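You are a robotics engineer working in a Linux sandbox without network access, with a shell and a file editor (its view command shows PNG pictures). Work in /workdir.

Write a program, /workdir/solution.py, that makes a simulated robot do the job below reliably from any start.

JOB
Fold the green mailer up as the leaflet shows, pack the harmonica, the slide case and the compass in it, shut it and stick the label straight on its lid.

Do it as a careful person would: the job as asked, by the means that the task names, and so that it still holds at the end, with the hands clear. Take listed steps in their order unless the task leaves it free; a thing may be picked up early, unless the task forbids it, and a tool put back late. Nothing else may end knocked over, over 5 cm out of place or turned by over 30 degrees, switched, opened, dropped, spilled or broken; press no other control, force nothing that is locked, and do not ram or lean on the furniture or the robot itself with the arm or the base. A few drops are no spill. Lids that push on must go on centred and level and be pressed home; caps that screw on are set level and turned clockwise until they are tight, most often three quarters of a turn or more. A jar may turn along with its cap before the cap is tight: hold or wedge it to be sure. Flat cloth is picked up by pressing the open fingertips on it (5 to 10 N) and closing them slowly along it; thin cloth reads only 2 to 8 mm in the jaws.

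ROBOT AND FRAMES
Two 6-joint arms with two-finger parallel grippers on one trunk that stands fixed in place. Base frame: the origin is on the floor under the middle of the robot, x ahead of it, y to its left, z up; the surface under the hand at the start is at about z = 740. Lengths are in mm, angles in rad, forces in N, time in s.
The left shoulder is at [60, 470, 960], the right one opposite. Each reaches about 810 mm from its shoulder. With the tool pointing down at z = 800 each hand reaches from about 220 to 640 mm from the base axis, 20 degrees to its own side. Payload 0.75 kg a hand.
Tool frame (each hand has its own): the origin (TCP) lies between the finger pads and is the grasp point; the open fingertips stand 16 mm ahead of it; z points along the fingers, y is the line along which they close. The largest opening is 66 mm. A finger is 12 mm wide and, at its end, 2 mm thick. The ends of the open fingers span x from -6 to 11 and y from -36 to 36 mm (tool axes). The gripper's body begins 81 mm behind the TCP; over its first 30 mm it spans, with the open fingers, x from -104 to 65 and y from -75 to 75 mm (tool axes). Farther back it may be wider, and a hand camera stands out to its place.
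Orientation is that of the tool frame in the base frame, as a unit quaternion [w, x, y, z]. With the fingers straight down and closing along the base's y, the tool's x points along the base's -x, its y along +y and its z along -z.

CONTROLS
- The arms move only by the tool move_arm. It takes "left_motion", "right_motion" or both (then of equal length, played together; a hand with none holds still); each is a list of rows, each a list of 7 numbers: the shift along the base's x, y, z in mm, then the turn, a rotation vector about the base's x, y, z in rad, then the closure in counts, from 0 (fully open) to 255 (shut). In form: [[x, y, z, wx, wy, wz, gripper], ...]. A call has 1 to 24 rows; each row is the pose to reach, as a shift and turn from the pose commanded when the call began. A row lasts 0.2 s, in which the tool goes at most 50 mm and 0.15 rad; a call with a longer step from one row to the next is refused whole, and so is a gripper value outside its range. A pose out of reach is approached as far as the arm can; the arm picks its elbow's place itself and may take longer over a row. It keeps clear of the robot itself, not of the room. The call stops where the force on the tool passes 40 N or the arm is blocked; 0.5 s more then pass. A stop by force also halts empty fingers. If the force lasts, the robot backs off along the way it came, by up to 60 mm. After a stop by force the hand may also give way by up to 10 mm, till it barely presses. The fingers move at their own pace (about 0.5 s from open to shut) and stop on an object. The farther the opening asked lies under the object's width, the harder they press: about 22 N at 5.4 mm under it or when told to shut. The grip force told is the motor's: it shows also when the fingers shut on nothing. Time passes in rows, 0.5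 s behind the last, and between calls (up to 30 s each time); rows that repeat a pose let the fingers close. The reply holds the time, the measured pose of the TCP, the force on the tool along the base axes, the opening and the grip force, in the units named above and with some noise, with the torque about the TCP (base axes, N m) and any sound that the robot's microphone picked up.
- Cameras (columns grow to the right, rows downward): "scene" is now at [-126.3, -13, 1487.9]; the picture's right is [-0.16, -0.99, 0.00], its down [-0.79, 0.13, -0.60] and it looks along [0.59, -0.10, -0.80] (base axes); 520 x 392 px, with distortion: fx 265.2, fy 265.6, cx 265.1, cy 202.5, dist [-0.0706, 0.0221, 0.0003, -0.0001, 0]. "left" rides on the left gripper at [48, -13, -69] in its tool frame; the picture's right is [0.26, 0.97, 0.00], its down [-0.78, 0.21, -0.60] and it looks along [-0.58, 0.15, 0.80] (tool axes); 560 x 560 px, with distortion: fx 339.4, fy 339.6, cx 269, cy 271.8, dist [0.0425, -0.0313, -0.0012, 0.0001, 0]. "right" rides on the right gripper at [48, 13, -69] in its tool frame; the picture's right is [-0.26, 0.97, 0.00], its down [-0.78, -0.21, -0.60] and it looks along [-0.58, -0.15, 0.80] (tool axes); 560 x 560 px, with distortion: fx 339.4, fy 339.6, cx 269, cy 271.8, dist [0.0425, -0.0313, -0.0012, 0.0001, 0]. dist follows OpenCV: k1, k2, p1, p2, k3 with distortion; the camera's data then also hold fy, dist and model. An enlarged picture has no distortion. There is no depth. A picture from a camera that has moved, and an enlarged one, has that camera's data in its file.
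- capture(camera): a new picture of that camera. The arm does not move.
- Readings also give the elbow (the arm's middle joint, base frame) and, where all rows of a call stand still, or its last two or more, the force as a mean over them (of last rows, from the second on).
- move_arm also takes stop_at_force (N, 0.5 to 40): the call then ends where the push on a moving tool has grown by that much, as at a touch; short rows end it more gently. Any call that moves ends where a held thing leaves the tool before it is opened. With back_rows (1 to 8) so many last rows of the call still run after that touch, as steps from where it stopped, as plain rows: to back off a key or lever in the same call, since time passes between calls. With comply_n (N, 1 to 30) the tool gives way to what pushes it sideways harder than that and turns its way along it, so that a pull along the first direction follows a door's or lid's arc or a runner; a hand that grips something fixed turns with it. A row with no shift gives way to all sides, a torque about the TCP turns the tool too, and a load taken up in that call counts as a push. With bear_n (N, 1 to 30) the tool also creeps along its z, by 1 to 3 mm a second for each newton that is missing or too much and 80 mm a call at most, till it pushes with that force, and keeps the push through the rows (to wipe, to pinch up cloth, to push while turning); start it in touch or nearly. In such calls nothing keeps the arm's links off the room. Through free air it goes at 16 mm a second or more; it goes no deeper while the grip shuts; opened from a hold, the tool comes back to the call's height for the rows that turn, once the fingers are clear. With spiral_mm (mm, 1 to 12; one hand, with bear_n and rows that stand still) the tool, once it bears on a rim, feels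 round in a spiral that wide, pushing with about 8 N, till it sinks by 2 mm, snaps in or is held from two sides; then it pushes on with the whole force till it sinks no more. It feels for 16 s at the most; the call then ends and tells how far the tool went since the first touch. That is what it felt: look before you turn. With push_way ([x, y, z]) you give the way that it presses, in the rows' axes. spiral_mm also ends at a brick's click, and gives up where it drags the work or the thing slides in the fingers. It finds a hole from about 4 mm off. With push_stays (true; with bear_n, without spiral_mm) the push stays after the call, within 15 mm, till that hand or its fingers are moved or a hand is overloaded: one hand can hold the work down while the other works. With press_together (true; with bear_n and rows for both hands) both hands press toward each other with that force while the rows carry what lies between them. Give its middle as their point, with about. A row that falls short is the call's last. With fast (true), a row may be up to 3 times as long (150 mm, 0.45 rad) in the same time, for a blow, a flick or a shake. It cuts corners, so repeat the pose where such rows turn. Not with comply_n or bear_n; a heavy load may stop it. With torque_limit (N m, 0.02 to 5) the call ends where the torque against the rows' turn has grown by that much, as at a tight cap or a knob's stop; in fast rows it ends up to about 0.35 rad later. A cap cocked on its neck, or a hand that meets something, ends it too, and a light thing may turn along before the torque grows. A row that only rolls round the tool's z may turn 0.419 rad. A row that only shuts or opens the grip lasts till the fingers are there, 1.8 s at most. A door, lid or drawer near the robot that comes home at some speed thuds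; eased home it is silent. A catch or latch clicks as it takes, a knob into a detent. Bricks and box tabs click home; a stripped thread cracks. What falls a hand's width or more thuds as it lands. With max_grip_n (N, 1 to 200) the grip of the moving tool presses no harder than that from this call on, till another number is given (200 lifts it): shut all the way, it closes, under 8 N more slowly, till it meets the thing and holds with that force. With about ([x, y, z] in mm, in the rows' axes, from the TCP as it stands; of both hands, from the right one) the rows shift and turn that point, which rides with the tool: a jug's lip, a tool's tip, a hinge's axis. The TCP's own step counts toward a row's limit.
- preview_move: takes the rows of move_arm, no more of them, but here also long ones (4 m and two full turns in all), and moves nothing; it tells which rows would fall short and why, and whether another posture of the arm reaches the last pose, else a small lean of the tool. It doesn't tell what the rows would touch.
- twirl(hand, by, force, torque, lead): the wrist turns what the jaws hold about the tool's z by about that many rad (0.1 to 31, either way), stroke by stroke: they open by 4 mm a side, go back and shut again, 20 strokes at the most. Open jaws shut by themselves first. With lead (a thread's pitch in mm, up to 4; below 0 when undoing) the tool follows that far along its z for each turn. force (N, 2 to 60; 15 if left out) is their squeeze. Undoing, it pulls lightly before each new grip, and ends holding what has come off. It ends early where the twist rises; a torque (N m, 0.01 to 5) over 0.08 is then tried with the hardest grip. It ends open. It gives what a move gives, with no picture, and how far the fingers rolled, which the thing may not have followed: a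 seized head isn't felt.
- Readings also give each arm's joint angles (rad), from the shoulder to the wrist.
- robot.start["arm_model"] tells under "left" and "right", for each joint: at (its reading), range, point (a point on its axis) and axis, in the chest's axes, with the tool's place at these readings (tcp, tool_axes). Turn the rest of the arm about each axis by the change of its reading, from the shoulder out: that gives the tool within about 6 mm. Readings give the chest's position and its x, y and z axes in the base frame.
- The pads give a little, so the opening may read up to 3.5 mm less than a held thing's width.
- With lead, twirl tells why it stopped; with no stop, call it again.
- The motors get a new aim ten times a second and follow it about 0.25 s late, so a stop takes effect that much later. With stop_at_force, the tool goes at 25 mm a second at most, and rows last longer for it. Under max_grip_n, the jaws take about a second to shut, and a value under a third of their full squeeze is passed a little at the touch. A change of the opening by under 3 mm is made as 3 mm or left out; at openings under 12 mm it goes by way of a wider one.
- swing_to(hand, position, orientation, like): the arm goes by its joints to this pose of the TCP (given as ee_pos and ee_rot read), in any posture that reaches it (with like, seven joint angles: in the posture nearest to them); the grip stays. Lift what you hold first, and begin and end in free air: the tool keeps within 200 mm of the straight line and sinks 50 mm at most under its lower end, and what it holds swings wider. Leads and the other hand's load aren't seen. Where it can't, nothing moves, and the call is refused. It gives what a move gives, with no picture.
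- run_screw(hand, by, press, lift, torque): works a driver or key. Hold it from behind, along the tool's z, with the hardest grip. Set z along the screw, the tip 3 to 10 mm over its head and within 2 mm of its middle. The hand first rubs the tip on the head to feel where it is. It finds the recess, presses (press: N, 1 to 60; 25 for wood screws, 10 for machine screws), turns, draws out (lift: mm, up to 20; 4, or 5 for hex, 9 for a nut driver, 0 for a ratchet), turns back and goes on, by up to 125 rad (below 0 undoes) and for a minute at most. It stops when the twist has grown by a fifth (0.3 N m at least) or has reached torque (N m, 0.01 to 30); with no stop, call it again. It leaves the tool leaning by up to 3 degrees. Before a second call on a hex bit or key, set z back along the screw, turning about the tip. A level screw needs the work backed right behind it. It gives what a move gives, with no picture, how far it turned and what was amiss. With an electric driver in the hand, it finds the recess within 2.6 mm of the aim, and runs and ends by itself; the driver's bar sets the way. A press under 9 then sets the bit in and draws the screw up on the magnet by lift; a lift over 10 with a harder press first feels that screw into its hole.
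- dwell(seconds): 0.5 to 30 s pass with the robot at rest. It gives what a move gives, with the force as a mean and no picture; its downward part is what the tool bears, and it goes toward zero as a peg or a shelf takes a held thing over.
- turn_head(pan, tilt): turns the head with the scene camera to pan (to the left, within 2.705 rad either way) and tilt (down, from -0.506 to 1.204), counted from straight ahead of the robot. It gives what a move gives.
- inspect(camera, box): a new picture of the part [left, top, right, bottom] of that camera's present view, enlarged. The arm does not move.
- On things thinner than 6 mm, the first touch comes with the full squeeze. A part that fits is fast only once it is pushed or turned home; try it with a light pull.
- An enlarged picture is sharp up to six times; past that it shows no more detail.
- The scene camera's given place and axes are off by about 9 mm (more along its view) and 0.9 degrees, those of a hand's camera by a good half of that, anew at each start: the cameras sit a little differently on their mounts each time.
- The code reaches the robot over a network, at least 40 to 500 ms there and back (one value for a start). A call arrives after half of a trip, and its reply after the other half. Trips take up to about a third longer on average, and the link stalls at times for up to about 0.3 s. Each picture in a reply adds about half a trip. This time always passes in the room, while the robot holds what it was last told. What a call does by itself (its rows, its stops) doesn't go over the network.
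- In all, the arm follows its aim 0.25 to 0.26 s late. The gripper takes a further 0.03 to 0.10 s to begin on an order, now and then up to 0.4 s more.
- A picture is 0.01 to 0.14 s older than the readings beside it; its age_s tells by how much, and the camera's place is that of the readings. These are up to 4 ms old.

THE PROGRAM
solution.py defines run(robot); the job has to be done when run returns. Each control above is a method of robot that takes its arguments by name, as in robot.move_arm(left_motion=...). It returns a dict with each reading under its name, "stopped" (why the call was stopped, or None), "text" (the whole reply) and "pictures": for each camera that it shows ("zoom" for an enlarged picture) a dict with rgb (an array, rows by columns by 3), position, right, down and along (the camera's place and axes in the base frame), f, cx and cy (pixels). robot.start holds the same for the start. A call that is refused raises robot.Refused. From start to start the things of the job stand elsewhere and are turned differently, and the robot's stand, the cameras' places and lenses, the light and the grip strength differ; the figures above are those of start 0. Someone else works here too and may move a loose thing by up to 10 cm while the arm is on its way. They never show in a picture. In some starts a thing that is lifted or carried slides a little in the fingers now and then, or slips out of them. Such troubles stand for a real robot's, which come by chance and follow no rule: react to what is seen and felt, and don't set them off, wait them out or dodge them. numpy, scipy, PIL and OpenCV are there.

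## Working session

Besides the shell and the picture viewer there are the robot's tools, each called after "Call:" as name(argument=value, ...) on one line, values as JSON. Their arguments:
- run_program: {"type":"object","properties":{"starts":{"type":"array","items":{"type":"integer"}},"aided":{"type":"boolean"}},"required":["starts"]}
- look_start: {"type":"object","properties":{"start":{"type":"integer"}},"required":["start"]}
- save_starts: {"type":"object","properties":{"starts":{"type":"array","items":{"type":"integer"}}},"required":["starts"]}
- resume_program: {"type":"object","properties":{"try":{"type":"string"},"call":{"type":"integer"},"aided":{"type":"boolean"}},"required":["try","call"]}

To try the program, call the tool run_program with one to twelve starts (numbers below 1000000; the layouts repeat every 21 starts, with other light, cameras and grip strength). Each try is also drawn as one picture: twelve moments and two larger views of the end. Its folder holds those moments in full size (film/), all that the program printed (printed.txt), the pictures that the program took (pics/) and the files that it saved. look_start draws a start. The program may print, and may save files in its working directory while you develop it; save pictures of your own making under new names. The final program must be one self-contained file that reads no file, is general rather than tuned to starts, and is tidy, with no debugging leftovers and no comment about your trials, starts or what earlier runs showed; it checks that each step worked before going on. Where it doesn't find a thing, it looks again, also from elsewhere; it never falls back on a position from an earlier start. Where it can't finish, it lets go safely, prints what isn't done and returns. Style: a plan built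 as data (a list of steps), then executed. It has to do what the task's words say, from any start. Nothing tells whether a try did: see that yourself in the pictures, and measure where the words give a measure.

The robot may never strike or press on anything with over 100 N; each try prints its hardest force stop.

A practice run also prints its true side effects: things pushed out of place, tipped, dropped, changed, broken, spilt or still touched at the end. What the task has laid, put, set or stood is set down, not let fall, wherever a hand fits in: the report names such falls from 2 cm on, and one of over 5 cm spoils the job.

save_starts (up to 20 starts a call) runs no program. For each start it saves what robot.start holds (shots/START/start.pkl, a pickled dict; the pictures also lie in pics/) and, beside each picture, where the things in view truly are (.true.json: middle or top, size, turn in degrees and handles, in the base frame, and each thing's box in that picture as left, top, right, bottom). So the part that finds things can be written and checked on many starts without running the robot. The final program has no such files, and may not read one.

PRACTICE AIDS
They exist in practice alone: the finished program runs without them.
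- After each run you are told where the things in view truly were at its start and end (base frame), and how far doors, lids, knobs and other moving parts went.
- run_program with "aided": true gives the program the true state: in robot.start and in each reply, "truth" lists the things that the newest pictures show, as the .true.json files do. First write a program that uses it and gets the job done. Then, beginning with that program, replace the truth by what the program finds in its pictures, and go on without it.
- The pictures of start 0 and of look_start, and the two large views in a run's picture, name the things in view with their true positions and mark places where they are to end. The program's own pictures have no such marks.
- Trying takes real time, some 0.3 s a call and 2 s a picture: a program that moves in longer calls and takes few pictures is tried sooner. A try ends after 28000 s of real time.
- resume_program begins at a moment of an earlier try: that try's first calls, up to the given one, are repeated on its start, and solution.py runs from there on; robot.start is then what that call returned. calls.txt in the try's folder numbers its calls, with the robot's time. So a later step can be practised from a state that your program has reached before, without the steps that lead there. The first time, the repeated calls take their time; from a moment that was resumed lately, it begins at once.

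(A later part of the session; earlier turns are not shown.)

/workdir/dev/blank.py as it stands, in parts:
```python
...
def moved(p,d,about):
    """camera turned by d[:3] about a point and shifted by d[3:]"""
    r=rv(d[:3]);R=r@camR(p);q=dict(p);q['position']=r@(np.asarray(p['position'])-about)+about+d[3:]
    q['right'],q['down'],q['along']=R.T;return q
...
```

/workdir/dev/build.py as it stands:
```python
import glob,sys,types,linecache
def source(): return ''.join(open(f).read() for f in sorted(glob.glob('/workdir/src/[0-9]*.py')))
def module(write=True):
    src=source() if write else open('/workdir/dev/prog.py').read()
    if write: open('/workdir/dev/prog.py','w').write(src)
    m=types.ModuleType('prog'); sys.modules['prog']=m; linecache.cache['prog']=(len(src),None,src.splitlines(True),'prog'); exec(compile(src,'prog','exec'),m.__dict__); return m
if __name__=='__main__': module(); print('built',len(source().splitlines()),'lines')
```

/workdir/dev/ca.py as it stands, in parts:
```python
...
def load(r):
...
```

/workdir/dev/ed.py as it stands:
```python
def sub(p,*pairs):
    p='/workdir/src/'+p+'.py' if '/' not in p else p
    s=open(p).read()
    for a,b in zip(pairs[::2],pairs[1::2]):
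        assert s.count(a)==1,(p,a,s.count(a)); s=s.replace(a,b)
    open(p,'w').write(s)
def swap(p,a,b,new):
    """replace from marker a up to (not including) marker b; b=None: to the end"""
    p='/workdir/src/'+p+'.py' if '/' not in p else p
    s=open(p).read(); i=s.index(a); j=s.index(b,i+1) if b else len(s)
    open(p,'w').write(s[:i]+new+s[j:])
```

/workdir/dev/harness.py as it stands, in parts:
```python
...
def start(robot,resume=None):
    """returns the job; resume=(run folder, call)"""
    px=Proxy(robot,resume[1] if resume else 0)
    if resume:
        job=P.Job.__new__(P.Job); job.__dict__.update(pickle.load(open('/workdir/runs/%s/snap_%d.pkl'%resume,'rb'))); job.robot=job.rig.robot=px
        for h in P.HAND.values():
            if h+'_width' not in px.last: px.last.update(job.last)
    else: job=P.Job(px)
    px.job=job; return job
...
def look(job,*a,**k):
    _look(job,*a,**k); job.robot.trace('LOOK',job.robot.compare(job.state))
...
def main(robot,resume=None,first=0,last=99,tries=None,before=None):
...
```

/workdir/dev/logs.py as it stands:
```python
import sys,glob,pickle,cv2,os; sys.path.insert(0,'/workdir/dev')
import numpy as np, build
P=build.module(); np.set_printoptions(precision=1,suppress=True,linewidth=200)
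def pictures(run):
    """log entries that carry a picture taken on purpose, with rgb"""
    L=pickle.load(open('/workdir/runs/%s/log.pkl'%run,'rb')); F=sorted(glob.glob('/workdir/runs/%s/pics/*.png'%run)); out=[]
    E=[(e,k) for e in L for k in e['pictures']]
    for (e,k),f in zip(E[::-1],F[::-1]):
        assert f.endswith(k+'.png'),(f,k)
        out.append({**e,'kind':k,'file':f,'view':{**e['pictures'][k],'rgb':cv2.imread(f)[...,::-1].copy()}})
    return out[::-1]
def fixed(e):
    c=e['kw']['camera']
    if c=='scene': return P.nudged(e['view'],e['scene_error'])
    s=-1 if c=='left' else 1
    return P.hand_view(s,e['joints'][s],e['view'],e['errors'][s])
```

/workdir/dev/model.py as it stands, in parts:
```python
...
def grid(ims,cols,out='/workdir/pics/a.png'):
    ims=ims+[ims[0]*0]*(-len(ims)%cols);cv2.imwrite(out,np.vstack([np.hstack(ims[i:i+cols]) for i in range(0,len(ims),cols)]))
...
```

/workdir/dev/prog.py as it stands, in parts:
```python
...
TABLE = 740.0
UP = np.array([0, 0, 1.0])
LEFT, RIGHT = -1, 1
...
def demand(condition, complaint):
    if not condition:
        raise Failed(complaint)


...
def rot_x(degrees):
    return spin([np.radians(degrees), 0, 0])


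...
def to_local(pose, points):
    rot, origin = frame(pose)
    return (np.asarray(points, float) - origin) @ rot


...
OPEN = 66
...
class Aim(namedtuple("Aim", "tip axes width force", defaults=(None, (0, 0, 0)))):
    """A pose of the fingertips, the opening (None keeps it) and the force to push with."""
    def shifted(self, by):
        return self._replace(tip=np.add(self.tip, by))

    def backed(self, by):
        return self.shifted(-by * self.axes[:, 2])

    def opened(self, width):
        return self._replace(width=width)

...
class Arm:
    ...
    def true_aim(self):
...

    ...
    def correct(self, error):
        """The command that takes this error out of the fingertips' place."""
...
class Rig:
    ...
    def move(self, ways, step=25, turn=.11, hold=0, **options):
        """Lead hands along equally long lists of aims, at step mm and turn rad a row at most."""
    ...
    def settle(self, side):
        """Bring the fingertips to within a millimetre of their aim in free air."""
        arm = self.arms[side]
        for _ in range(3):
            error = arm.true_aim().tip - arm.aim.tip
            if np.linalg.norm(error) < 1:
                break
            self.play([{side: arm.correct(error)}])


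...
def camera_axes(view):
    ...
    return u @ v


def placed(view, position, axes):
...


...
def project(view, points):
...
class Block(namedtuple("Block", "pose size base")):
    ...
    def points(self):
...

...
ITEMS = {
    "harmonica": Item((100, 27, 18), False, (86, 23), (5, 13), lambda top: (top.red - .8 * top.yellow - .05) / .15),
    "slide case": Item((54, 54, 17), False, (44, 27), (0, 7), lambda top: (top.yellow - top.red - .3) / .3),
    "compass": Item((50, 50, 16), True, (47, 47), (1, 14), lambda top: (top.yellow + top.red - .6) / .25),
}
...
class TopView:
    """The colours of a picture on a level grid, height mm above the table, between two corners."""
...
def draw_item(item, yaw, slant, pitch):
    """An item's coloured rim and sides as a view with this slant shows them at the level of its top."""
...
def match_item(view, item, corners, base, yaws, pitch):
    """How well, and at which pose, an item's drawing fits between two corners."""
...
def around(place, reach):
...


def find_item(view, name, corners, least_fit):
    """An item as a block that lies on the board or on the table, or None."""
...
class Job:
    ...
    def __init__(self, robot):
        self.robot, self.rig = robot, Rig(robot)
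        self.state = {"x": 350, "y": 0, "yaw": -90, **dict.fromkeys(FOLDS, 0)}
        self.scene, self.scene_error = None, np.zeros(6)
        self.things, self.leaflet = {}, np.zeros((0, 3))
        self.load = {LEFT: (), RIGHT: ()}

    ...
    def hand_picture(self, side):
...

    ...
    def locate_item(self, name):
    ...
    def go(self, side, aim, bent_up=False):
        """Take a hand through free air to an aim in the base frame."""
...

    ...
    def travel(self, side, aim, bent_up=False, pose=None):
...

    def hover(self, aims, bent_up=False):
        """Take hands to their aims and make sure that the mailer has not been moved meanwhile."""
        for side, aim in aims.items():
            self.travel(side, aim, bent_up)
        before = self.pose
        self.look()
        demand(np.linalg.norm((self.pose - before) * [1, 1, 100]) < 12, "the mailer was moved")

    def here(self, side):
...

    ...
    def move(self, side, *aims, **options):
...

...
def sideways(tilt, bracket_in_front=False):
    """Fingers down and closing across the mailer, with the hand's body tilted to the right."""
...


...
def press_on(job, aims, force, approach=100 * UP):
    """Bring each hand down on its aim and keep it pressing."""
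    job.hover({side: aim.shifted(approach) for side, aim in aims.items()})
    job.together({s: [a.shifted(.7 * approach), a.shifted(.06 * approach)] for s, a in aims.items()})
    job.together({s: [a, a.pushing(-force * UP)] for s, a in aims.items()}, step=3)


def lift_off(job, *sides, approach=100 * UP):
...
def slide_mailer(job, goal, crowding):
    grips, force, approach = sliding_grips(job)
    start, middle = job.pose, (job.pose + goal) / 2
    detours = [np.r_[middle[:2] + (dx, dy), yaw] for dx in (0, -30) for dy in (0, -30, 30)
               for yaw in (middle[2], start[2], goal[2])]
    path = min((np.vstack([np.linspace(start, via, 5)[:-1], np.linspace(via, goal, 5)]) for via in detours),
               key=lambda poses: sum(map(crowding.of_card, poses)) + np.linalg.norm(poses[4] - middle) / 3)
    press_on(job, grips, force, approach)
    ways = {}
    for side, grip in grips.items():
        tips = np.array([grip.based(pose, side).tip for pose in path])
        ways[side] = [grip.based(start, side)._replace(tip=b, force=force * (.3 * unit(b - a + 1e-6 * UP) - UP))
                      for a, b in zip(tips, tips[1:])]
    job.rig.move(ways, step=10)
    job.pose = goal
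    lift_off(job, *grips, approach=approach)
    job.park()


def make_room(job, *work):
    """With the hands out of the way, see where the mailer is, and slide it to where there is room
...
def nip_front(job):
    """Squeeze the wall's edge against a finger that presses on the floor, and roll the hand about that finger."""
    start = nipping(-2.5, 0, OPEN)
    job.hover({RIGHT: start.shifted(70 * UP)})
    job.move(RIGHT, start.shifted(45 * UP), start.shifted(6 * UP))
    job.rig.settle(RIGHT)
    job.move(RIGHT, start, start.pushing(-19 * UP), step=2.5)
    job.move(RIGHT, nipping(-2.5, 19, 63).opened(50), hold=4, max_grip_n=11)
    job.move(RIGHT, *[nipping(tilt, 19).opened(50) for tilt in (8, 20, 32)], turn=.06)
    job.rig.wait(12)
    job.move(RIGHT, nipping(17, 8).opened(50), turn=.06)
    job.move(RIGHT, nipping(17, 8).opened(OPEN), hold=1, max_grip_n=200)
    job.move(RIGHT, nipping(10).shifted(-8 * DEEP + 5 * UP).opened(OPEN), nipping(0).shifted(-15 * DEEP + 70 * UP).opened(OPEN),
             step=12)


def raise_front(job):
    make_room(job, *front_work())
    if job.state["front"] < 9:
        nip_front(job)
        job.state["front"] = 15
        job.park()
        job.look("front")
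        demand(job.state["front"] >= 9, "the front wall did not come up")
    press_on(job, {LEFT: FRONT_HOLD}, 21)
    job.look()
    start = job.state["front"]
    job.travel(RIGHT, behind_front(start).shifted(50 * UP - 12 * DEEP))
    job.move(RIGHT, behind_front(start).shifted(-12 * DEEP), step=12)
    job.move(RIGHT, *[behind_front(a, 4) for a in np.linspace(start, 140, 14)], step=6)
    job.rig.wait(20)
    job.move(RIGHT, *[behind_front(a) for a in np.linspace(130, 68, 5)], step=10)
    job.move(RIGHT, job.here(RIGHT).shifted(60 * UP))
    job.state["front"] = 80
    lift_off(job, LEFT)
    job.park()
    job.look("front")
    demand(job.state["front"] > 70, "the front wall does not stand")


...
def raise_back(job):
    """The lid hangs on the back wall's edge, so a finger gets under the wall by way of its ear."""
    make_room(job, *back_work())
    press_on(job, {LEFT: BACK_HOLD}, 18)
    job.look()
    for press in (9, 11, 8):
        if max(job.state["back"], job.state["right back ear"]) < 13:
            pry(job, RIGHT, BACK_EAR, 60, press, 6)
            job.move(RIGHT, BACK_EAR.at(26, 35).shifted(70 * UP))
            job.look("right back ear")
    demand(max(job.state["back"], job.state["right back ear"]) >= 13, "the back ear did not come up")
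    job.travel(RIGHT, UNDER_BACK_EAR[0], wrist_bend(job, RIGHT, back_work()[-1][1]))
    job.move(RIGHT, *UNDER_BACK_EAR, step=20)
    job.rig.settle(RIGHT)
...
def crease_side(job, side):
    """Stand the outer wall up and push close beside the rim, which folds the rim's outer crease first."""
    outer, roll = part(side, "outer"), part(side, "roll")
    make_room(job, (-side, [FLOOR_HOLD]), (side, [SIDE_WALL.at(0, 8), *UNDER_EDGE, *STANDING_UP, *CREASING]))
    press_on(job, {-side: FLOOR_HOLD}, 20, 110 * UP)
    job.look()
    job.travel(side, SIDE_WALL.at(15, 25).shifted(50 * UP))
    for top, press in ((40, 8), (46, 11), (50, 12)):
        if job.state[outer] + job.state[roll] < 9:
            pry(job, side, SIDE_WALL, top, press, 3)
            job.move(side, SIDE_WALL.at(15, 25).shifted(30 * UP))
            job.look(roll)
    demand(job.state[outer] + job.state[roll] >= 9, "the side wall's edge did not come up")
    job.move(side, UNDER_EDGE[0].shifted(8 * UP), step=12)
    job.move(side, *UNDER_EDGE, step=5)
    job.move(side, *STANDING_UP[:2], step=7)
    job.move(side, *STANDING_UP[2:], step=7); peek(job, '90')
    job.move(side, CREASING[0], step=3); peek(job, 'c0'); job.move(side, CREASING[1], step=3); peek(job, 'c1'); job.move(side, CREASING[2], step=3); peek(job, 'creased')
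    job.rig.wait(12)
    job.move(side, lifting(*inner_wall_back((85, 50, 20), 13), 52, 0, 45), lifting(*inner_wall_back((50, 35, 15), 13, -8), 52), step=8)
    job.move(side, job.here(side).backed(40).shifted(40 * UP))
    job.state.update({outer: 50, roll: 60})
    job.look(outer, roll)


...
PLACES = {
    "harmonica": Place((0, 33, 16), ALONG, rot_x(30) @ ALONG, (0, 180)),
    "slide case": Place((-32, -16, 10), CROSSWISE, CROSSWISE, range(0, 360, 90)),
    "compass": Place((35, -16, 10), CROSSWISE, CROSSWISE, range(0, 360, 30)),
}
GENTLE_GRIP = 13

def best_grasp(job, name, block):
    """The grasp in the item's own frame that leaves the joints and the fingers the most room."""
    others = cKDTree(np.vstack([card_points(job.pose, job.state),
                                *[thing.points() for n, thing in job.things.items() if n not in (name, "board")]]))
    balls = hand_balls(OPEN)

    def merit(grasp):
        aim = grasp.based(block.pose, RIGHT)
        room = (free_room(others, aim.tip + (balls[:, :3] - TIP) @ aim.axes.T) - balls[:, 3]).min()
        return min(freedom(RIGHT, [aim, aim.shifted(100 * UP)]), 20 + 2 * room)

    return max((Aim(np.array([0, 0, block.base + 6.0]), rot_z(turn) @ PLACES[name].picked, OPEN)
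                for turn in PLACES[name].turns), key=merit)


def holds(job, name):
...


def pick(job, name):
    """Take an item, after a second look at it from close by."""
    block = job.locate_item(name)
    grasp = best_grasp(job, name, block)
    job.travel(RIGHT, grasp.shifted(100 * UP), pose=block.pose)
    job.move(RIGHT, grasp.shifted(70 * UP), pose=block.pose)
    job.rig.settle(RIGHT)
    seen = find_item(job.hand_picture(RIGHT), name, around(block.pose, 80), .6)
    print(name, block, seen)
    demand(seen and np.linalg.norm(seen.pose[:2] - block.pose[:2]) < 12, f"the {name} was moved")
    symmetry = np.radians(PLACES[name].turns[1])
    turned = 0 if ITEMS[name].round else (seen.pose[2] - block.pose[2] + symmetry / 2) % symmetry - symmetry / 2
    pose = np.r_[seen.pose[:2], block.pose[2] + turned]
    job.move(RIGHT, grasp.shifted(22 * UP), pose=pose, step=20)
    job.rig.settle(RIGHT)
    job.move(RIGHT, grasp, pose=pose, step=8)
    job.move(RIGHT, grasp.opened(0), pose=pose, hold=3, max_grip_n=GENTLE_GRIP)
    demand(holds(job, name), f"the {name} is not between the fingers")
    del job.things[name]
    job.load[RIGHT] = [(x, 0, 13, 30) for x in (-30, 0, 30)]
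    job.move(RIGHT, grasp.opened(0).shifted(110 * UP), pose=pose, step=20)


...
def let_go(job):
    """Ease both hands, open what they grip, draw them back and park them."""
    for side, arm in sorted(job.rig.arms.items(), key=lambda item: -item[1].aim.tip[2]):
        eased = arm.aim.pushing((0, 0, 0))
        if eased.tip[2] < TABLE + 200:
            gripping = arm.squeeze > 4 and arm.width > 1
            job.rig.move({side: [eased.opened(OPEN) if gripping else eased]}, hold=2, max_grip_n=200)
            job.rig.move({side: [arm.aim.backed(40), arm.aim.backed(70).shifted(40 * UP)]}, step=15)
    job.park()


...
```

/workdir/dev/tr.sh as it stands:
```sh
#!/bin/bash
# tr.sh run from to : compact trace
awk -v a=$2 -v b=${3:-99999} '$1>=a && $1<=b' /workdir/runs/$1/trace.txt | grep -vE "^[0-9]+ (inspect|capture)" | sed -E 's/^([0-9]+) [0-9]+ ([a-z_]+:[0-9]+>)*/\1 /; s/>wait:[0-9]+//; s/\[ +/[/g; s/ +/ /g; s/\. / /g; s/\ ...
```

View /workdir/runs/088_start11/pics/486_right.png

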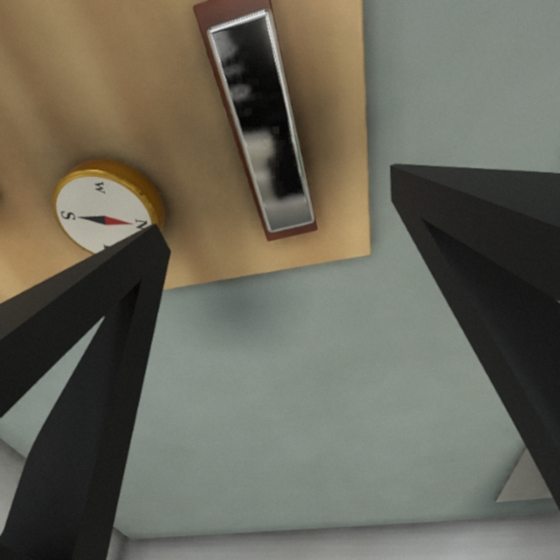

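```bash
cd /workdir && cat > /tmp/t1.py <<'E'
from logs import *
e=pictures('088_start11')[-1]; v=fixed(e); print(e['file'],v['position'],v['along'])
item=P.ITEMS['harmonica']; c=P.around((377,-300),80)
print(P.match_item(v,item,c,8,range(0,180,6),1.5))
top=P.TopView(v,c,26,.5); col=np.clip(item.colour(top),0,1)
px=np.float32(P.project(v,top.grid)); im=cv2.remap(v['rgb'],px,None,cv2.INTER_LINEAR)[...,::-1]
ray=v['position']-top.grid.mean((0,1)); d=P.draw_item(item,5,ray[:2]/ray[2],.5); D=np.zeros_like(col); D[:d.shape[0],:d.shape[1]]=d
cv2.imwrite('pics/a.png',np.hstack([im,np.dstack([col*255]*3),np.dstack([D*255]*3)]).astype(np.uint8))
E
PYTHONPATH=dev python3 /tmp/t1.py
```

```text
Traceback (most recent call last):
  File "/tmp/t1.py", line 1, in <module>
    from logs import *
  File "/workdir/dev/logs.py", line 1, in <module>
    import sys,glob,pickle,cv2,os; sys.path.insert(0,'/workdir/dev')
    ^^^^^^^^^^^^^^^^^^^^^^^^^^^^^
ModuleNotFoundError: No module named 'cv2'
```

View /workdir/pics/a.png

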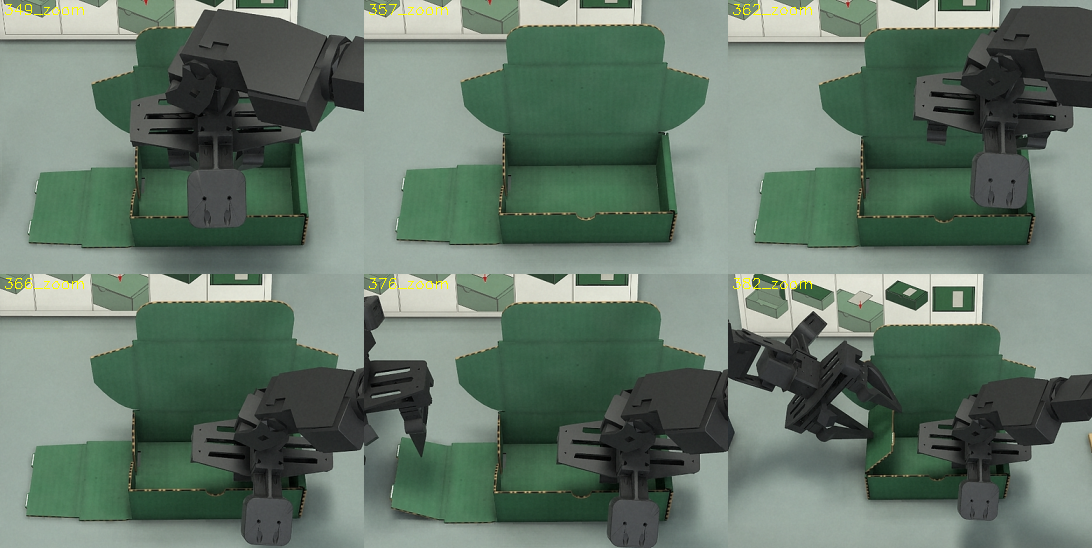

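```bash
cd /workdir && sed -i '1i import sys; sys.path.insert(0,"/workdir/dev")' /tmp/t1.py && python3 /tmp/t1.py
```

```text
/workdir/runs/088_start11/pics/486_right.png [ 333.8 -290.3  913.4] [ 0.6 -0.1 -0.8]
(np.float32(0.5297693), np.float64(376.5), np.float64(-297.5), np.float64(0.10471975511965978))
```

View /workdir/pics/a.png

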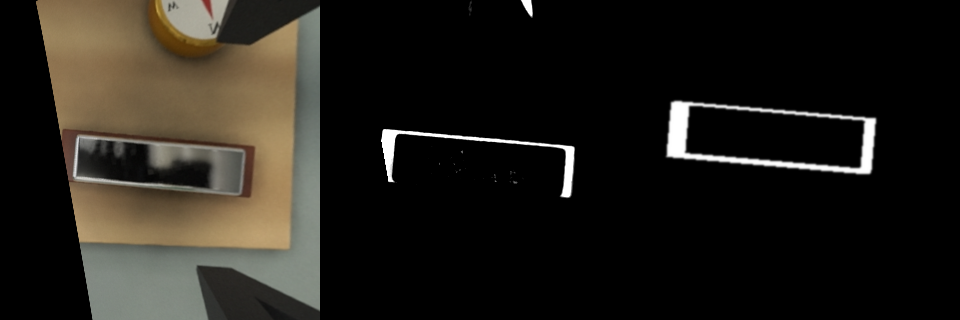

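```bash
cd /workdir && python3 - <<'E'
import sys; sys.path.insert(0,'dev')
from ed import *
sub('40_things','lambda top: (top.yellow - top.red - .3) / .3)','lambda top: (top.yellow - abs(top.red) - .3) / .3)')
sub('20_arms','''to within a millimetre of their aim''','''close to their aim''','if np.linalg.norm(error) < 1:','if np.linalg.norm(error) < 1.8:','arm.correct(error)}','arm.correct(.7 * error)}')
swap('75_packing','def pick(job',None,'''def look_down(job, name, aim, pose, corners):
    """Take the right hand's camera over an aim's tip and find an item from there."""
    job.travel(RIGHT, aim.shifted(30 * aim.axes[:, 0] * [1, 1, 0]), pose=pose)
    return find_item(job.hand_picture(RIGHT), name, corners, .42)


def pick(job, name):
    """Take an item, after a second look at it from close by."""
    block = job.locate_item(name)
    grasp = best_grasp(job, name, block)
    seen = look_down(job, name, grasp.shifted(90 * UP), block.pose, around(block.pose, 80))
    print(name, block, seen)
    demand(seen and np.linalg.norm(seen.pose[:2] - block.pose[:2]) < 12, f"the {name} was moved")
    symmetry = np.radians(PLACES[name].turns[1])
    turned = 0 if ITEMS[name].round else (seen.pose[2] - block.pose[2] + symmetry / 2) % symmetry - symmetry / 2
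    pose = np.r_[seen.pose[:2], block.pose[2] + turned]
    job.move(RIGHT, grasp.shifted(60 * UP), grasp.shifted(22 * UP), pose=pose, step=20)
    job.rig.settle(RIGHT)
    job.move(RIGHT, grasp, pose=pose, step=8)
    job.move(RIGHT, grasp.opened(0), pose=pose, hold=3, max_grip_n=GENTLE_GRIP)
    demand(holds(job, name), f"the {name} is not between the fingers")
    del job.things[name]
    job.load[RIGHT] = [(x, 0, 13, 30) for x in (-30, 0, 30)]
    job.move(RIGHT, grasp.opened(0).shifted(110 * UP), pose=pose, step=20)


def lies_in_mailer(job, name):
    above = Aim(np.array([0, -25, 130.0]), rot_x(15) @ sideways(0, True), OPEN)
    job.travel(RIGHT, above)
    job.move(RIGHT, above)
    seen = find_item(job.hand_picture(RIGHT), name, around(job.pose, 100), .42)
    print(name, seen and to_local(job.pose, [*seen.pose[:2], 0]), seen)
    return seen and (abs(to_local(job.pose, seen.points()))[:, :2] < (92, 58)).all()


def pack(job, name):
    place = PLACES[name]
    laid = Aim(np.array(place.tip, float), place.laid, 0)
    if name in job.things or not lies_in_mailer(job, name):
        make_room(job, (RIGHT, [laid, laid.backed(125)]))
        pick(job, name)
        job.hover({RIGHT: laid.backed(125)})
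        demand(holds(job, name), f"the {name} slipped out")
        job.move(RIGHT, laid.backed(15), step=15)
        job.rig.settle(RIGHT)
        job.move(RIGHT, laid, step=5)
        job.move(RIGHT, laid.opened(ITEMS[name].size[1] + 8), hold=2, max_grip_n=200)
        job.load[RIGHT] = ()
        job.move(RIGHT, job.here(RIGHT).backed(110), step=20)
        if not lies_in_mailer(job, name): print('NOT IN')

''')
E
python3 dev/build.py
cat > solution.py <<'E'
import sys; sys.path.insert(0,'/workdir/dev')
from harness import *
def run(robot): main(robot,resume=('088_start11',419),first=12,tries=1)
E
```

```text
built 1805 lines
```

Call:
resume_program(try="088_start11", call=419, aided=true)

```text
start 11: the program ran to its end; ended at 971 s after 37 calls; force stops 0; side effects: none; picture: runs/089_start11/film.png
truly, at the start (base frame, mm): green mailer middle [356.0, -4.0, 741.0], turned -90.0 degrees; harmonica middle [379.0, -297.0, 757.0], turned 5.0 degrees; green mailer inside top [360.0, -4.0, 743.0], turned -90.0 degrees; slide case middle [365.0, -468.0, 756.0], turned 6.0 degrees; compass middle [402.0, -382.0, 756.0], turned -18.0 degrees; label middle [367.0, 372.0, 815.0], turned -97.0 degrees; green mailer front wall middle [271.0, -4.0, 741.0], turned to 0.0 degrees (shut 90.0, open 0.0); green mailer left front ear middle [272.0, 116.0, 741.0], turned to -0.0 degrees (shut 90.0, open 0.0); green mailer left outer wall middle [357.0, 123.0, 741.0], turned to -0.0 degrees (shut 90.0, open 0.0); green mailer right front ear middle [271.0, -123.0, 741.0], turned to -0.0 degrees (shut 90.0, open 0.0); green mailer back wall middle [442.0, -5.0, 741.0], turned to -0.0 degrees (shut 90.0, open 0.0); green mailer right outer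 wall middle [355.0, -132.0, 741.0], turned to -0.0 degrees (shut 90.0, open 0.0); green mailer left wall top middle [357.0, 156.0, 741.0], turned to 0.0 degrees (shut 90.0, open 0.0); green mailer left back ear middle [441.0, 115.0, 741.0], turned to 0.0 degrees (shut 90.0, open 0.0); green mailer right wall top middle [355.0, -164.0, 741.0], turned to 0.0 degrees (shut 90.0, open 0.0); green mailer left inner wall middle [357.0, 187.0, 741.0], turned to 0.0 degrees (shut 90.0, open 0.0)
truly, at the end (base frame, mm): green mailer middle [398.0, -19.0, 741.0], turned -89.0 degrees; harmonica middle [436.0, -16.0, 752.0], turned 91.0 degrees; green mailer inside top [402.0, -19.0, 743.0], turned -89.0 degrees; slide case middle [419.0, -458.0, 756.0], turned 7.0 degrees; compass middle [402.0, -382.0, 756.0], turned -18.0 degrees; label middle [367.0, 372.0, 815.0], turned -97.0 degrees; label feeder middle [412.0, 366.0, 777.0], turned -97.0 degrees; keepsake board middle [382.0, -382.0, 744.0], turned 2.0 degrees; green mailer right lid wing middle [437.0, -104.0, 856.0], turned to 93.7 degrees (shut 90.0, open 0.0); green mailer right wall top middle [400.0, -114.0, 799.0], turned to 93.6 degrees (shut 90.0, open 0.0); green mailer right inner wall middle [400.0, -110.0, 771.0], turned to 85.7 degrees (shut 90.0, open 0.0); green mailer left lid wing middle [435.0, 68.0, 856.0], turned to 92.2 degrees (shut 90.0, open 0.0); green mailer left wall top middle [397.0, 76.0, 800.0], turned to 80.6 degrees (shut 90.0, open 0.0); green mailer left outer wall middle [397.0, 80.0, 771.0], turned to 89.6 degrees (shut 90.0, open 0.0); green mailer left inner wall middle [397.0, 73.0, 772.0], turned to 98.6 degrees (shut 90.0, open 0.0)
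truly, parts that move: green mailer front wall turns from 90 (shut) to 0 (open) degrees: 0 at the start, 0 to 90.5 on the way, 90.4 at the end; green mailer left front ear turns from 90 (shut) to 0 (open) degrees: -0 at the start, -0 to 93.9 on the way, 89.5 at the end; green mailer left outer wall turns from 90 (shut) to 0 (open) degrees: -0 at the start, -0 to 90.6 on the way, 89.6 at the end; green mailer right front ear turns from 90 (shut) to 0 (open) degrees: -0 at the start, -0 to -0 on the way, -0 at the end; green mailer back wall turns from 90 (shut) to 0 (open) degrees: -0 at the start, -0 to 89.3 on the way, 89.3 at the end; green mailer right outer wall turns from 90 (shut) to 0 (open) degrees: -0 at the start, -0 to 89.5 on the way, 89.5 at the end; green mailer left wall top turns from 90 (shut) to 0 (open) degrees: 0 at the start, 0 to 98.4 on the way, 80.6 at the end; green mailer left back ear turns from 90 (shut) to 0 (open) degrees: 0 at the start, 0 to 94.6 on the way, 89.5 at the end
harmonica Block(pose=array([ 377.3, -299.8,    0.1]), size=(100, 27, 18), base=8) Block(pose=array([ 377.3, -297.8,    0.1]), size=(100, 27, 18), base=8)
harmonica [  -2.1   37.5 -740. ] Block(pose=array([434.8, -17.1,   1.6]), size=(100, 27, 18), base=0)
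slide case Block(pose=array([ 363.3, -471.3,    0.1]), size=(54, 54, 17), base=8) Block(pose=array([ 362.8, -469.8,    0.1]), size=(54, 54, 17), base=8)
Trouble while trying to pack the slide case: the slide case is not between the fingers
FAILED 13 pack the slide case @442 397,-20,-89.3 d[ 1.6  0.  -0.3] F=89/? B=88/? lfe=90/89 lbe=90/? lo=90/89 lr=180/80+-1 lw=93/92 rfe=90/? rbe=92/? ro=90/89 rr=180/93+85 rw=94/93
```

```bash
cd /workdir; grep -E "PEEK|END|click|stopped" runs/089_start11/trace.txt | cut -c1-200
```

```text
442 END 12 pack the harmonica True 397,-20,-89.4 d[ 0.8  0.3 -0.4] F=90/90 B=88/89 lfe=90/89 lbe=90/? lo=90/? lr=180/80+98 lw=93/92 rfe=90/? rbe=92/? ro=90/? rr=180/93+-1 rw=94/93
456 END 13 pack the slide case False 397,-20,-89.3 d[ 1.6  0.  -0.3] F=89/? B=88/? lfe=90/89 lbe=90/? lo=90/89 lr=180/80+-1 lw=93/92 rfe=90/? rbe=92/? ro=90/89 rr=180/93+85 rw=94/93
```

```bash
cd /workdir && dev/tr.sh 089_start11 442 460; cat > /tmp/t2.py <<'E'
import pickle
for e in pickle.load(open('/workdir/runs/089_start11/log.pkl','rb')):
    t=(e['T'] or {}).get('slide case')
    if t and t['n']==e['n']: print(e['n'],e['name'],e['time'],t['centre'],t['yaw'])
E
python3 /tmp/t2.py; ls runs/089_start11/film; tail -22 runs/089_start11/calls.txt | cut -c1-150
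```

```text
442 END 12 pack the harmonica True 397,-20,-89.4 d[0.8 0.3 -0.4] F=90/90 B=88/89 lfe=90/89 lbe=90/? lo=90/? lr=180/80+98 lw=93/92 rfe=90/? rbe=92/? ro=90/? rr=180/93+-1 rw=94/93
442 SNAP 13 pack the slide case
447 LOOK 397,-20,-89.3 d[1.6 0 -0.3] F=89/? B=88/? lfe=90/89 lbe=90/? lo=90/89 lr=180/80+-1 lw=93/92 rfe=90/? rbe=92/? ro=90/89 rr=180/93+85 rw=94/93 
451 pick:1587 |r [450 -41 37] e[0.7 -0.8 1.2] f[1 2 2] w66/0 
452 pick:1589 |r [450 -40 16] e[0.6 -0.6 2 ] f[1 3 3] w66/0 
453 pick:1590 |r [450 -42 13] e[0.2 -2.3 -0.6] f[1 2 1] w0/0 
454 let_go:1758 |r [450 -42 13] e[0.2 -2.5 -0.8] f[0 0 2] w0/0 
455 let_go:1759 |r [448 -28 121] e[-0.6 -0.2 -1.6] f[0 0 -4] w0/0 
456 END 13 pack the slide case False 397,-20,-89.3 d[1.6 0 -0.3] F=89/? B=88/? lfe=90/89 lbe=90/? lo=90/89 lr=180/80+-1 lw=93/92 rfe=90/? rbe=92/? ro=90/89 rr=180/93+85 rw=94/93
456 SNAP end
420 inspect None [365.0, -468.0, 756.0] 6.0
421 inspect None [365.0, -468.0, 756.0] 6.0
422 swing_to 914.9 [365.0, -468.0, 756.0] 6.0
423 capture None [365.0, -468.0, 756.0] 6.0
424 move_arm 917.5 [365.0, -468.0, 756.0] 6.0
425 move_arm 918.5 [365.0, -468.0, 756.0] 6.0
426 move_arm 920.0 [365.0, -468.0, 756.0] 6.0
427 move_arm 923.5 [365.0, -468.0, 756.0] 6.0
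428 move_arm 925.5 [365.0, -468.0, 756.0] 6.0
429 swing_to 927.0 [365.0, -468.0, 756.0] 6.0
430 swing_to 928.9 [365.0, -468.0, 756.0] 6.0
431 swing_to 930.2 [365.0, -468.0, 756.0] 6.0
432 inspect None [365.0, -468.0, 756.0] 6.0
433 move_arm 933.3 [365.0, -468.0, 756.0] 6.0
434 move_arm 934.4 [365.0, -468.0, 756.0] 6.0
435 move_arm 935.9 [365.0, -468.0, 756.0] 6.0
436 move_arm 937.9 [365.0, -468.0, 756.0] 6.0
437 move_arm 940.1 [365.0, -468.0, 756.0] 6.0
438 swing_to 941.6 [365.0, -468.0, 756.0] 6.0
439 swing_to 943.2 [365.0, -468.0, 756.0] 6.0
440 swing_to 944.8 [365.0, -468.0, 756.0] 6.0
441 move_arm 946.5 [365.0, -468.0, 756.0] 6.0
442 capture None [365.0, -468.0, 756.0] 6.0
443 swing_to 949.1 [365.0, -468.0, 756.0] 6.0
444 swing_to 950.7 [365.0, -468.0, 756.0] 6.0
445 swing_to 952.3 [365.0, -468.0, 756.0] 6.0
446 swing_to 953.9 [365.0, -468.0, 756.0] 6.0
447 inspect None [365.0, -468.0, 756.0] 6.0
448 inspect None [365.0, -468.0, 756.0] 6.0
449 swing_to 956.9 [365.0, -468.0, 756.0] 6.0
450 capture None [365.0, -468.0, 756.0] 6.0
451 move_arm 959.5 [419.0, -458.0, 756.0] 7.0
452 move_arm 960.9 [419.0, -458.0, 756.0] 7.0
453 move_arm 965.0 [419.0, -458.0, 756.0] 7.0
454 move_arm 966.5 [419.0, -458.0, 756.0] 7.0
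455 move_arm 968.9 [419.0, -458.0, 756.0] 7.0
456 swing_to 970.6 [419.0, -458.0, 756.0] 7.0
00_645s.png
01_681s.png
02_681s.png
03_717s.png
04_755s.png
05_797s.png
06_797s.png
07_839s.png
08_894s.png
09_942s.png
10_942s.png
11_971s.png
435 935.9 s move_arm
436 937.9 s move_arm
437 940.1 s move_arm
438 941.6 s swing_to
439 943.2 s swing_to
440 944.8 s swing_to
441 946.5 s move_arm
442 946.9 s capture
443 949.1 s swing_to
444 950.7 s swing_to
445 952.3 s swing_to
446 953.9 s swing_to
447 954.2 s inspect
448 954.8 s inspect
449 956.9 s swing_to
450 957.3 s capture
451 959.5 s move_arm
452 960.9 s move_arm
453 965.0 s move_arm
454 966.5 s move_arm
455 968.9 s move_arm
456 970.6 s swing_to
```

View /workdir/runs/089_start11/film.png

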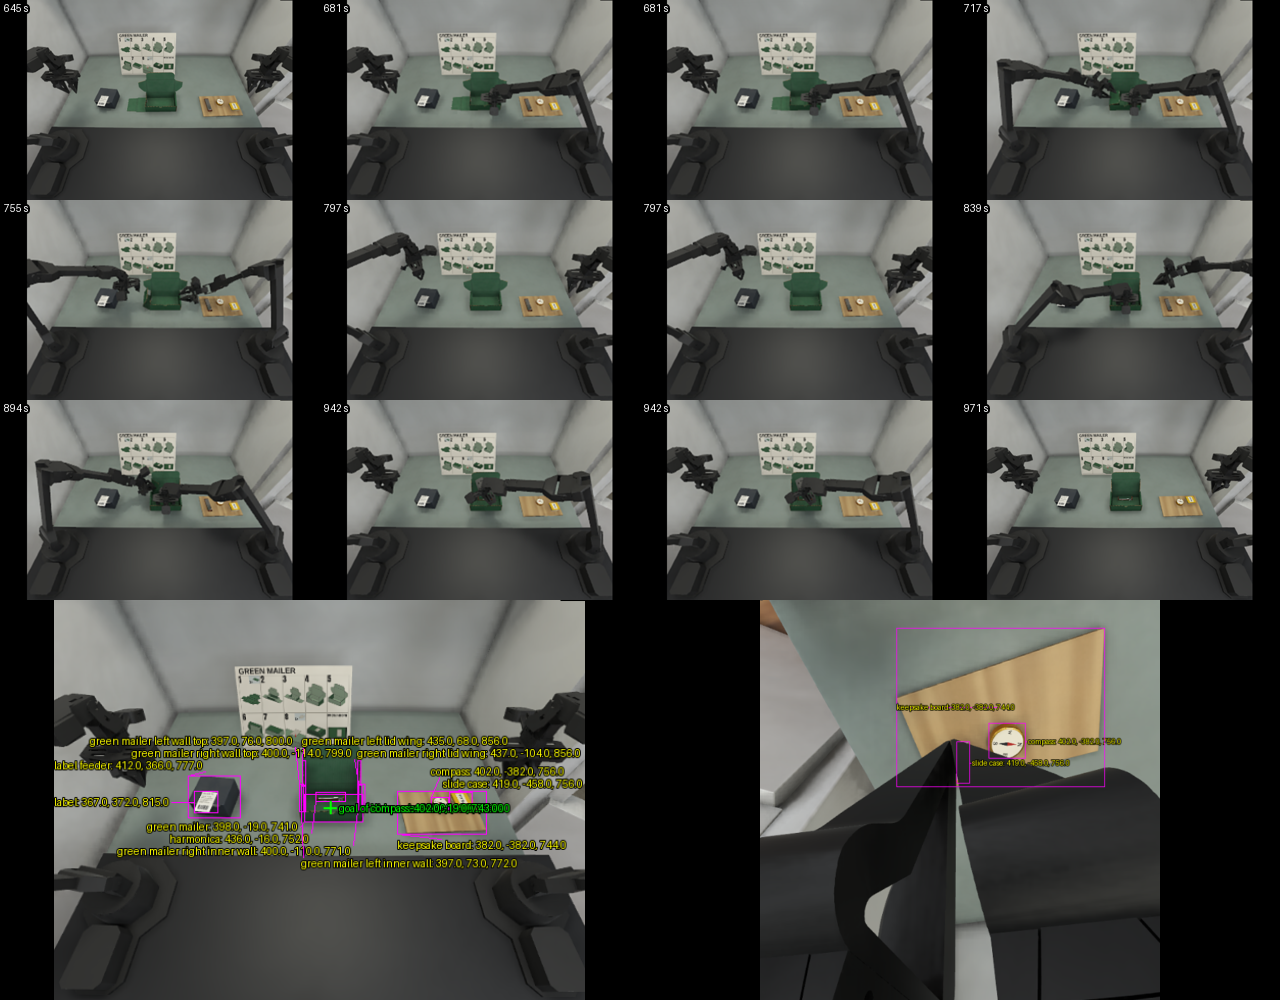

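```bash
cd /workdir; python3 - <<'E'
import sys; sys.path.insert(0,'dev')
from ed import *
sub('50_job','''    def hover(self, aims, bent_up=False):
        """Take hands to their aims and make sure that the mailer has not been moved meanwhile."""
        for side, aim in aims.items():
            self.travel(side, aim, bent_up)
        before = self.pose
        self.look()
        demand(np.linalg.norm((self.pose - before) * [1, 1, 100]) < 12, "the mailer was moved")
''','''    def confirm(self):
        """Make sure that the mailer has not been moved."""
        before = self.pose
        self.look()
        demand(np.linalg.norm((self.pose - before) * [1, 1, 100]) < 12, "the mailer was moved")

    def hover(self, aims):
        for side, aim in aims.items():
            self.travel(side, aim)
        self.confirm()
''','self.load = {LEFT: (), RIGHT: ()}','self.load, self.taken_from = {LEFT: (), RIGHT: ()}, None')
sub('60_handling','''for s, a in aims.items()}, step=3)
''','''for s, a in aims.items()}, step=3)
    job.confirm()
''')
sub('65_walls','''FRONT_HOLD}, 21)
    job.look()
''','''FRONT_HOLD}, 21)
''','''BACK_HOLD}, 18)
    job.look()
''','''BACK_HOLD}, 18)
''','''force, approach)
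    job.look()
''','''force, approach)
''','''start.shifted(6 * UP))
''','''start.shifted(6 * UP))
    job.confirm()
''')
sub('70_sides','''20, 110 * UP)
    job.look()
''','''20, 110 * UP)
''')
sub('75_packing','GENTLE_GRIP = 13','GRASP_HEIGHT, GENTLE_GRIP = 6.0, 13','block.base + 6.0','block.base + GRASP_HEIGHT')
swap('75_packing','def look_down(job',None,'''def pick(job, name):
    """Take an item, after a last look at it from close by."""
    block = job.locate_item(name)
    grasp = best_grasp(job, name, block)
    job.travel(RIGHT, grasp.shifted(90 * UP), pose=block.pose)
    job.move(RIGHT, grasp.shifted(70 * UP), grasp.shifted(26 * UP), pose=block.pose, step=20)
    seen = find_item(job.hand_picture(RIGHT), name, around(block.pose, 80), CLOSE_FIT)
    print(name, block, seen)
    demand(seen and np.linalg.norm(seen.pose[:2] - block.pose[:2]) < 12, f"the {name} was moved")
    symmetry = np.radians(PLACES[name].turns[1])
    turned = 0 if ITEMS[name].round else (seen.pose[2] - block.pose[2] + symmetry / 2) % symmetry - symmetry / 2
    pose = np.r_[seen.pose[:2], block.pose[2] + turned]
    job.move(RIGHT, grasp.shifted(18 * UP), grasp, pose=pose, step=6)
    job.move(RIGHT, grasp.opened(0), pose=pose, hold=3, max_grip_n=GENTLE_GRIP)
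    demand(holds(job, name), f"the {name} is not between the fingers")
    del job.things[name]
    job.load[RIGHT], job.taken_from = [(x, 0, 13, 30) for x in (-30, 0, 30)], job.rig.arms[RIGHT].aim
    job.move(RIGHT, grasp.opened(0).shifted(110 * UP), pose=pose, step=20)


def release(job, opening, way):
    """Open the right hand and take it away, along its fingers."""
    arm = job.rig.arms[RIGHT]
    job.rig.move({RIGHT: [arm.aim.opened(opening)]}, hold=2, max_grip_n=200)
    job.load[RIGHT], job.taken_from = (), None
    job.rig.move({RIGHT: [arm.aim.backed(way)]}, step=20)


def offset_in_hand(job, name):
    """How far the held item has slid from between the fingertips, in the mailer's axes."""
    view, hand = job.hand_picture(RIGHT), job.rig.arms[RIGHT].true_aim()
    rot = PLACES[name].picked @ hand.axes.T
    view = placed(view, rot @ (view["position"] - hand.tip) + (TABLE + GRASP_HEIGHT) * UP, rot @ camera_axes(view))
    fit, x, y, _ = match_item(view, ITEMS[name], around((0, 0), 80), 0, [0], 1)
    print('in hand', fit, x, y)
    return np.array([x, y, 0]) * (fit > CLOSE_FIT)


def lies_in_mailer(job, name):
    job.travel(RIGHT, OVER_MAILER)
    job.move(RIGHT, OVER_MAILER)
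    seen = find_item(job.hand_picture(RIGHT), name, around(job.pose, 100), CLOSE_FIT)
    print(name, seen and to_local(job.pose, [*seen.pose[:2], 0]), seen)
    return seen and (abs(to_local(job.pose, [*seen.pose[:2], 0])[:2]) < (85, 52)).all()


def pack(job, name):
    if name not in job.things and lies_in_mailer(job, name):
        return
    laid = Aim(np.array(PLACES[name].tip, float), PLACES[name].laid, 0)
    make_room(job, (RIGHT, [laid, laid.backed(125)]))
    pick(job, name)
    job.hover({RIGHT: laid.backed(125)})
    demand(holds(job, name), f"the {name} slipped out")
    laid = laid.shifted(-offset_in_hand(job, name))
    job.move(RIGHT, laid.backed(90), laid.backed(15), step=15)
    job.rig.settle(RIGHT)
    job.move(RIGHT, laid, step=5)
    release(job, ITEMS[name].size[1] + 8, 110)
    demand(lies_in_mailer(job, name), f"the {name} is not in the mailer")

''')
sub('75_packing','GRASP_HEIGHT, GENTLE_GRIP = 6.0, 13','''OVER_MAILER = Aim(np.array([0, -25, 130.0]), rot_x(15) @ sideways(0, True), OPEN)
GRASP_HEIGHT, GENTLE_GRIP, CLOSE_FIT = 6.0, 13, .42''')
sub('90_plan','''    """Ease both hands, open what they grip, draw them back and park them."""
''','''    """Put back what is carried, ease both hands, open what they grip, draw them back and park them."""
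    if job.taken_from and job.rig.arms[RIGHT].width > 8:
        job.go(RIGHT, job.taken_from.shifted(110 * UP))
        job.rig.move({RIGHT: [job.taken_from.shifted(15 * UP), job.taken_from.shifted(1 * UP)]}, step=10)
        release(job, OPEN, 60)
    job.load[RIGHT], job.taken_from = (), None
''')
sub('/workdir/dev/harness.py',"job.robot=job.rig.robot=px\n        for h","job.robot=job.rig.robot=px; job.__dict__.setdefault('taken_from',None)\n        for h")
E
python3 dev/build.py
cat > solution.py <<'E'
import sys; sys.path.insert(0,'/workdir/dev')
from harness import *
def run(robot): main(robot,resume=('089_start11',442),first=13,tries=2)
E
```

```text
built 1822 lines
```

Call:
resume_program(try="089_start11", call=442, aided=true)

```text
start 11: the program ran to its end; ended at 1108 s after 111 calls; force stops 0; side effects: none; picture: runs/090_start11/film.png
truly, at the start (base frame, mm): green mailer middle [356.0, -4.0, 741.0], turned -90.0 degrees; harmonica middle [379.0, -297.0, 757.0], turned 5.0 degrees; green mailer inside top [360.0, -4.0, 743.0], turned -90.0 degrees; slide case middle [365.0, -468.0, 756.0], turned 6.0 degrees; compass middle [402.0, -382.0, 756.0], turned -18.0 degrees; label middle [367.0, 372.0, 815.0], turned -97.0 degrees; green mailer front wall middle [271.0, -4.0, 741.0], turned to 0.0 degrees (shut 90.0, open 0.0); green mailer left front ear middle [272.0, 116.0, 741.0], turned to -0.0 degrees (shut 90.0, open 0.0); green mailer left outer wall middle [357.0, 123.0, 741.0], turned to -0.0 degrees (shut 90.0, open 0.0); green mailer right front ear middle [271.0, -123.0, 741.0], turned to -0.0 degrees (shut 90.0, open 0.0); green mailer back wall middle [442.0, -5.0, 741.0], turned to -0.0 degrees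 (shut 90.0, open 0.0); green mailer right outer wall middle [355.0, -132.0, 741.0], turned to -0.0 degrees (shut 90.0, open 0.0); green mailer left wall top middle [357.0, 156.0, 741.0], turned to 0.0 degrees (shut 90.0, open 0.0); green mailer left back ear middle [441.0, 115.0, 741.0], turned to 0.0 degrees (shut 90.0, open 0.0); green mailer right wall top middle [355.0, -164.0, 741.0], turned to 0.0 degrees (shut 90.0, open 0.0); green mailer left inner wall middle [357.0, 187.0, 741.0], turned to 0.0 degrees (shut 90.0, open 0.0)
truly, at the end (base frame, mm): green mailer middle [412.0, -90.0, 741.0], turned -89.0 degrees; harmonica middle [451.0, -87.0, 752.0], turned 90.0 degrees; green mailer inside top [416.0, -90.0, 743.0], turned -89.0 degrees; slide case middle [408.0, -85.0, 751.0], turned -90.0 degrees; compass middle [412.0, -154.0, 751.0], turned 101.0 degrees; label middle [367.0, 372.0, 815.0], turned -97.0 degrees; label feeder middle [412.0, 366.0, 777.0], turned -97.0 degrees; keepsake board middle [382.0, -382.0, 744.0], turned 2.0 degrees; green mailer right lid wing middle [451.0, -175.0, 856.0], turned to 93.7 degrees (shut 90.0, open 0.0); green mailer right wall top middle [413.0, -185.0, 799.0], turned to 92.4 degrees (shut 90.0, open 0.0); green mailer right outer wall middle [413.0, -188.0, 771.0], turned to 89.5 degrees (shut 90.0, open 0.0); green mailer right inner wall middle [413.0, -181.0, 771.0], turned to 86.9 degrees (shut 90.0, open 0.0); green mailer tuck flap middle [474.0, -89.0, 935.0], turned to -0.0 degrees (shut 90.0, open 0.0); green mailer lid middle [471.0, -89.0, 854.0], turned to -1.3 degrees (shut 90.0, open 0.0); green mailer front wall middle [356.0, -90.0, 770.0], turned to 90.4 degrees (shut 90.0, open 0.0)
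truly, parts that move: green mailer front wall turns from 90 (shut) to 0 (open) degrees: 0 at the start, 0 to 90.4 on the way, 90.4 at the end; green mailer left front ear turns from 90 (shut) to 0 (open) degrees: -0 at the start, -0 to 89.5 on the way, 89.5 at the end; green mailer left outer wall turns from 90 (shut) to 0 (open) degrees: -0 at the start, -0 to 89.6 on the way, 89.6 at the end; green mailer right front ear turns from 90 (shut) to 0 (open) degrees: -0 at the start, -0 to 89.5 on the way, 89.5 at the end; green mailer back wall turns from 90 (shut) to 0 (open) degrees: -0 at the start, -0 to 89.4 on the way, 89.4 at the end; green mailer right outer wall turns from 90 (shut) to 0 (open) degrees: -0 at the start, -0 to 89.6 on the way, 89.5 at the end; green mailer left wall top turns from 90 (shut) to 0 (open) degrees: 0 at the start, 0 to 80.6 on the way, 80.6 at the end; green mailer left back ear turns from 90 (shut) to 0 (open) degrees: 0 at the start, 0 to 89.5 on the way, 89.5 at the end
slide case Block(pose=array([ 363.3, -471.3,    0.1]), size=(54, 54, 17), base=8) Block(pose=array([ 417.3, -460.3,    0.1]), size=(54, 54, 17), base=8)
Trouble while trying to pack the slide case: the slide case was moved
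slide case Block(pose=array([ 417.8, -461.8,    0.1]), size=(54, 54, 17), base=8) Block(pose=array([ 416.8, -460.8,    0.1]), size=(54, 54, 17), base=8)
in hand 0.751861 0.0 -1.0
slide case [ -31.2  -17.1 -740. ] Block(pose=array([379.3,  11. ,   1.6]), size=(54, 54, 17), base=8)
compass Block(pose=array([ 400.3, -384.8,    0. ]), size=(50, 50, 16), base=8) Block(pose=array([ 401.3, -381.3,    0. ]), size=(50, 50, 16), base=8)
in hand 0.591556 -1.0 -4.0
compass [  37.9  -12.4 -740. ] Block(pose=array([385.6, -57.7,   0. ]), size=(50, 50, 16), base=0)
Trouble while trying to fold the tuck flap: the mailer is not to be made out
Trouble while trying to fold the tuck flap: the mailer is not to be made out
FAILED 15 fold the tuck flap @506 411,-91,-89.4 d[ 1.3  0.1 -0.4] F=106/90 B=88/? lfe=90/? lbe=90/? lo=90/? lr=180/-1+-1 lw=93/? rfe=90/? rbe=92/? ro=90/89 rr=180/92+86 rw=94/93
```

```bash
cd /workdir; grep -E "PEEK|END|click|stopped" runs/090_start11/trace.txt | cut -c1-200
```

```text
480 END 13 pack the slide case True 397,-20,-89.4 d[ 1.3 -0.1 -0.3] F=90/90 B=87/89 lfe=90/? lbe=90/? lo=90/89 lr=180/80+98 lw=93/92 rfe=90/? rbe=92/? ro=90/? rr=180/93+-1 rw=94/93
506 END 14 pack the compass True 398,-20,-89.5 d[ 2.1  0.1 -0.4] F=91/90 B=88/89 lfe=90/? lbe=90/? lo=90/? lr=180/80+-1 lw=93/92 rfe=90/? rbe=92/? ro=90/89 rr=180/93+85 rw=94/93
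553 END 15 fold the tuck flap False 411,-91,-89.4 d[ 1.3  0.1 -0.4] F=106/90 B=88/? lfe=90/? lbe=90/? lo=90/? lr=180/-1+-1 lw=93/? rfe=90/? rbe=92/? ro=90/89 rr=180/92+86 rw=94/93
```

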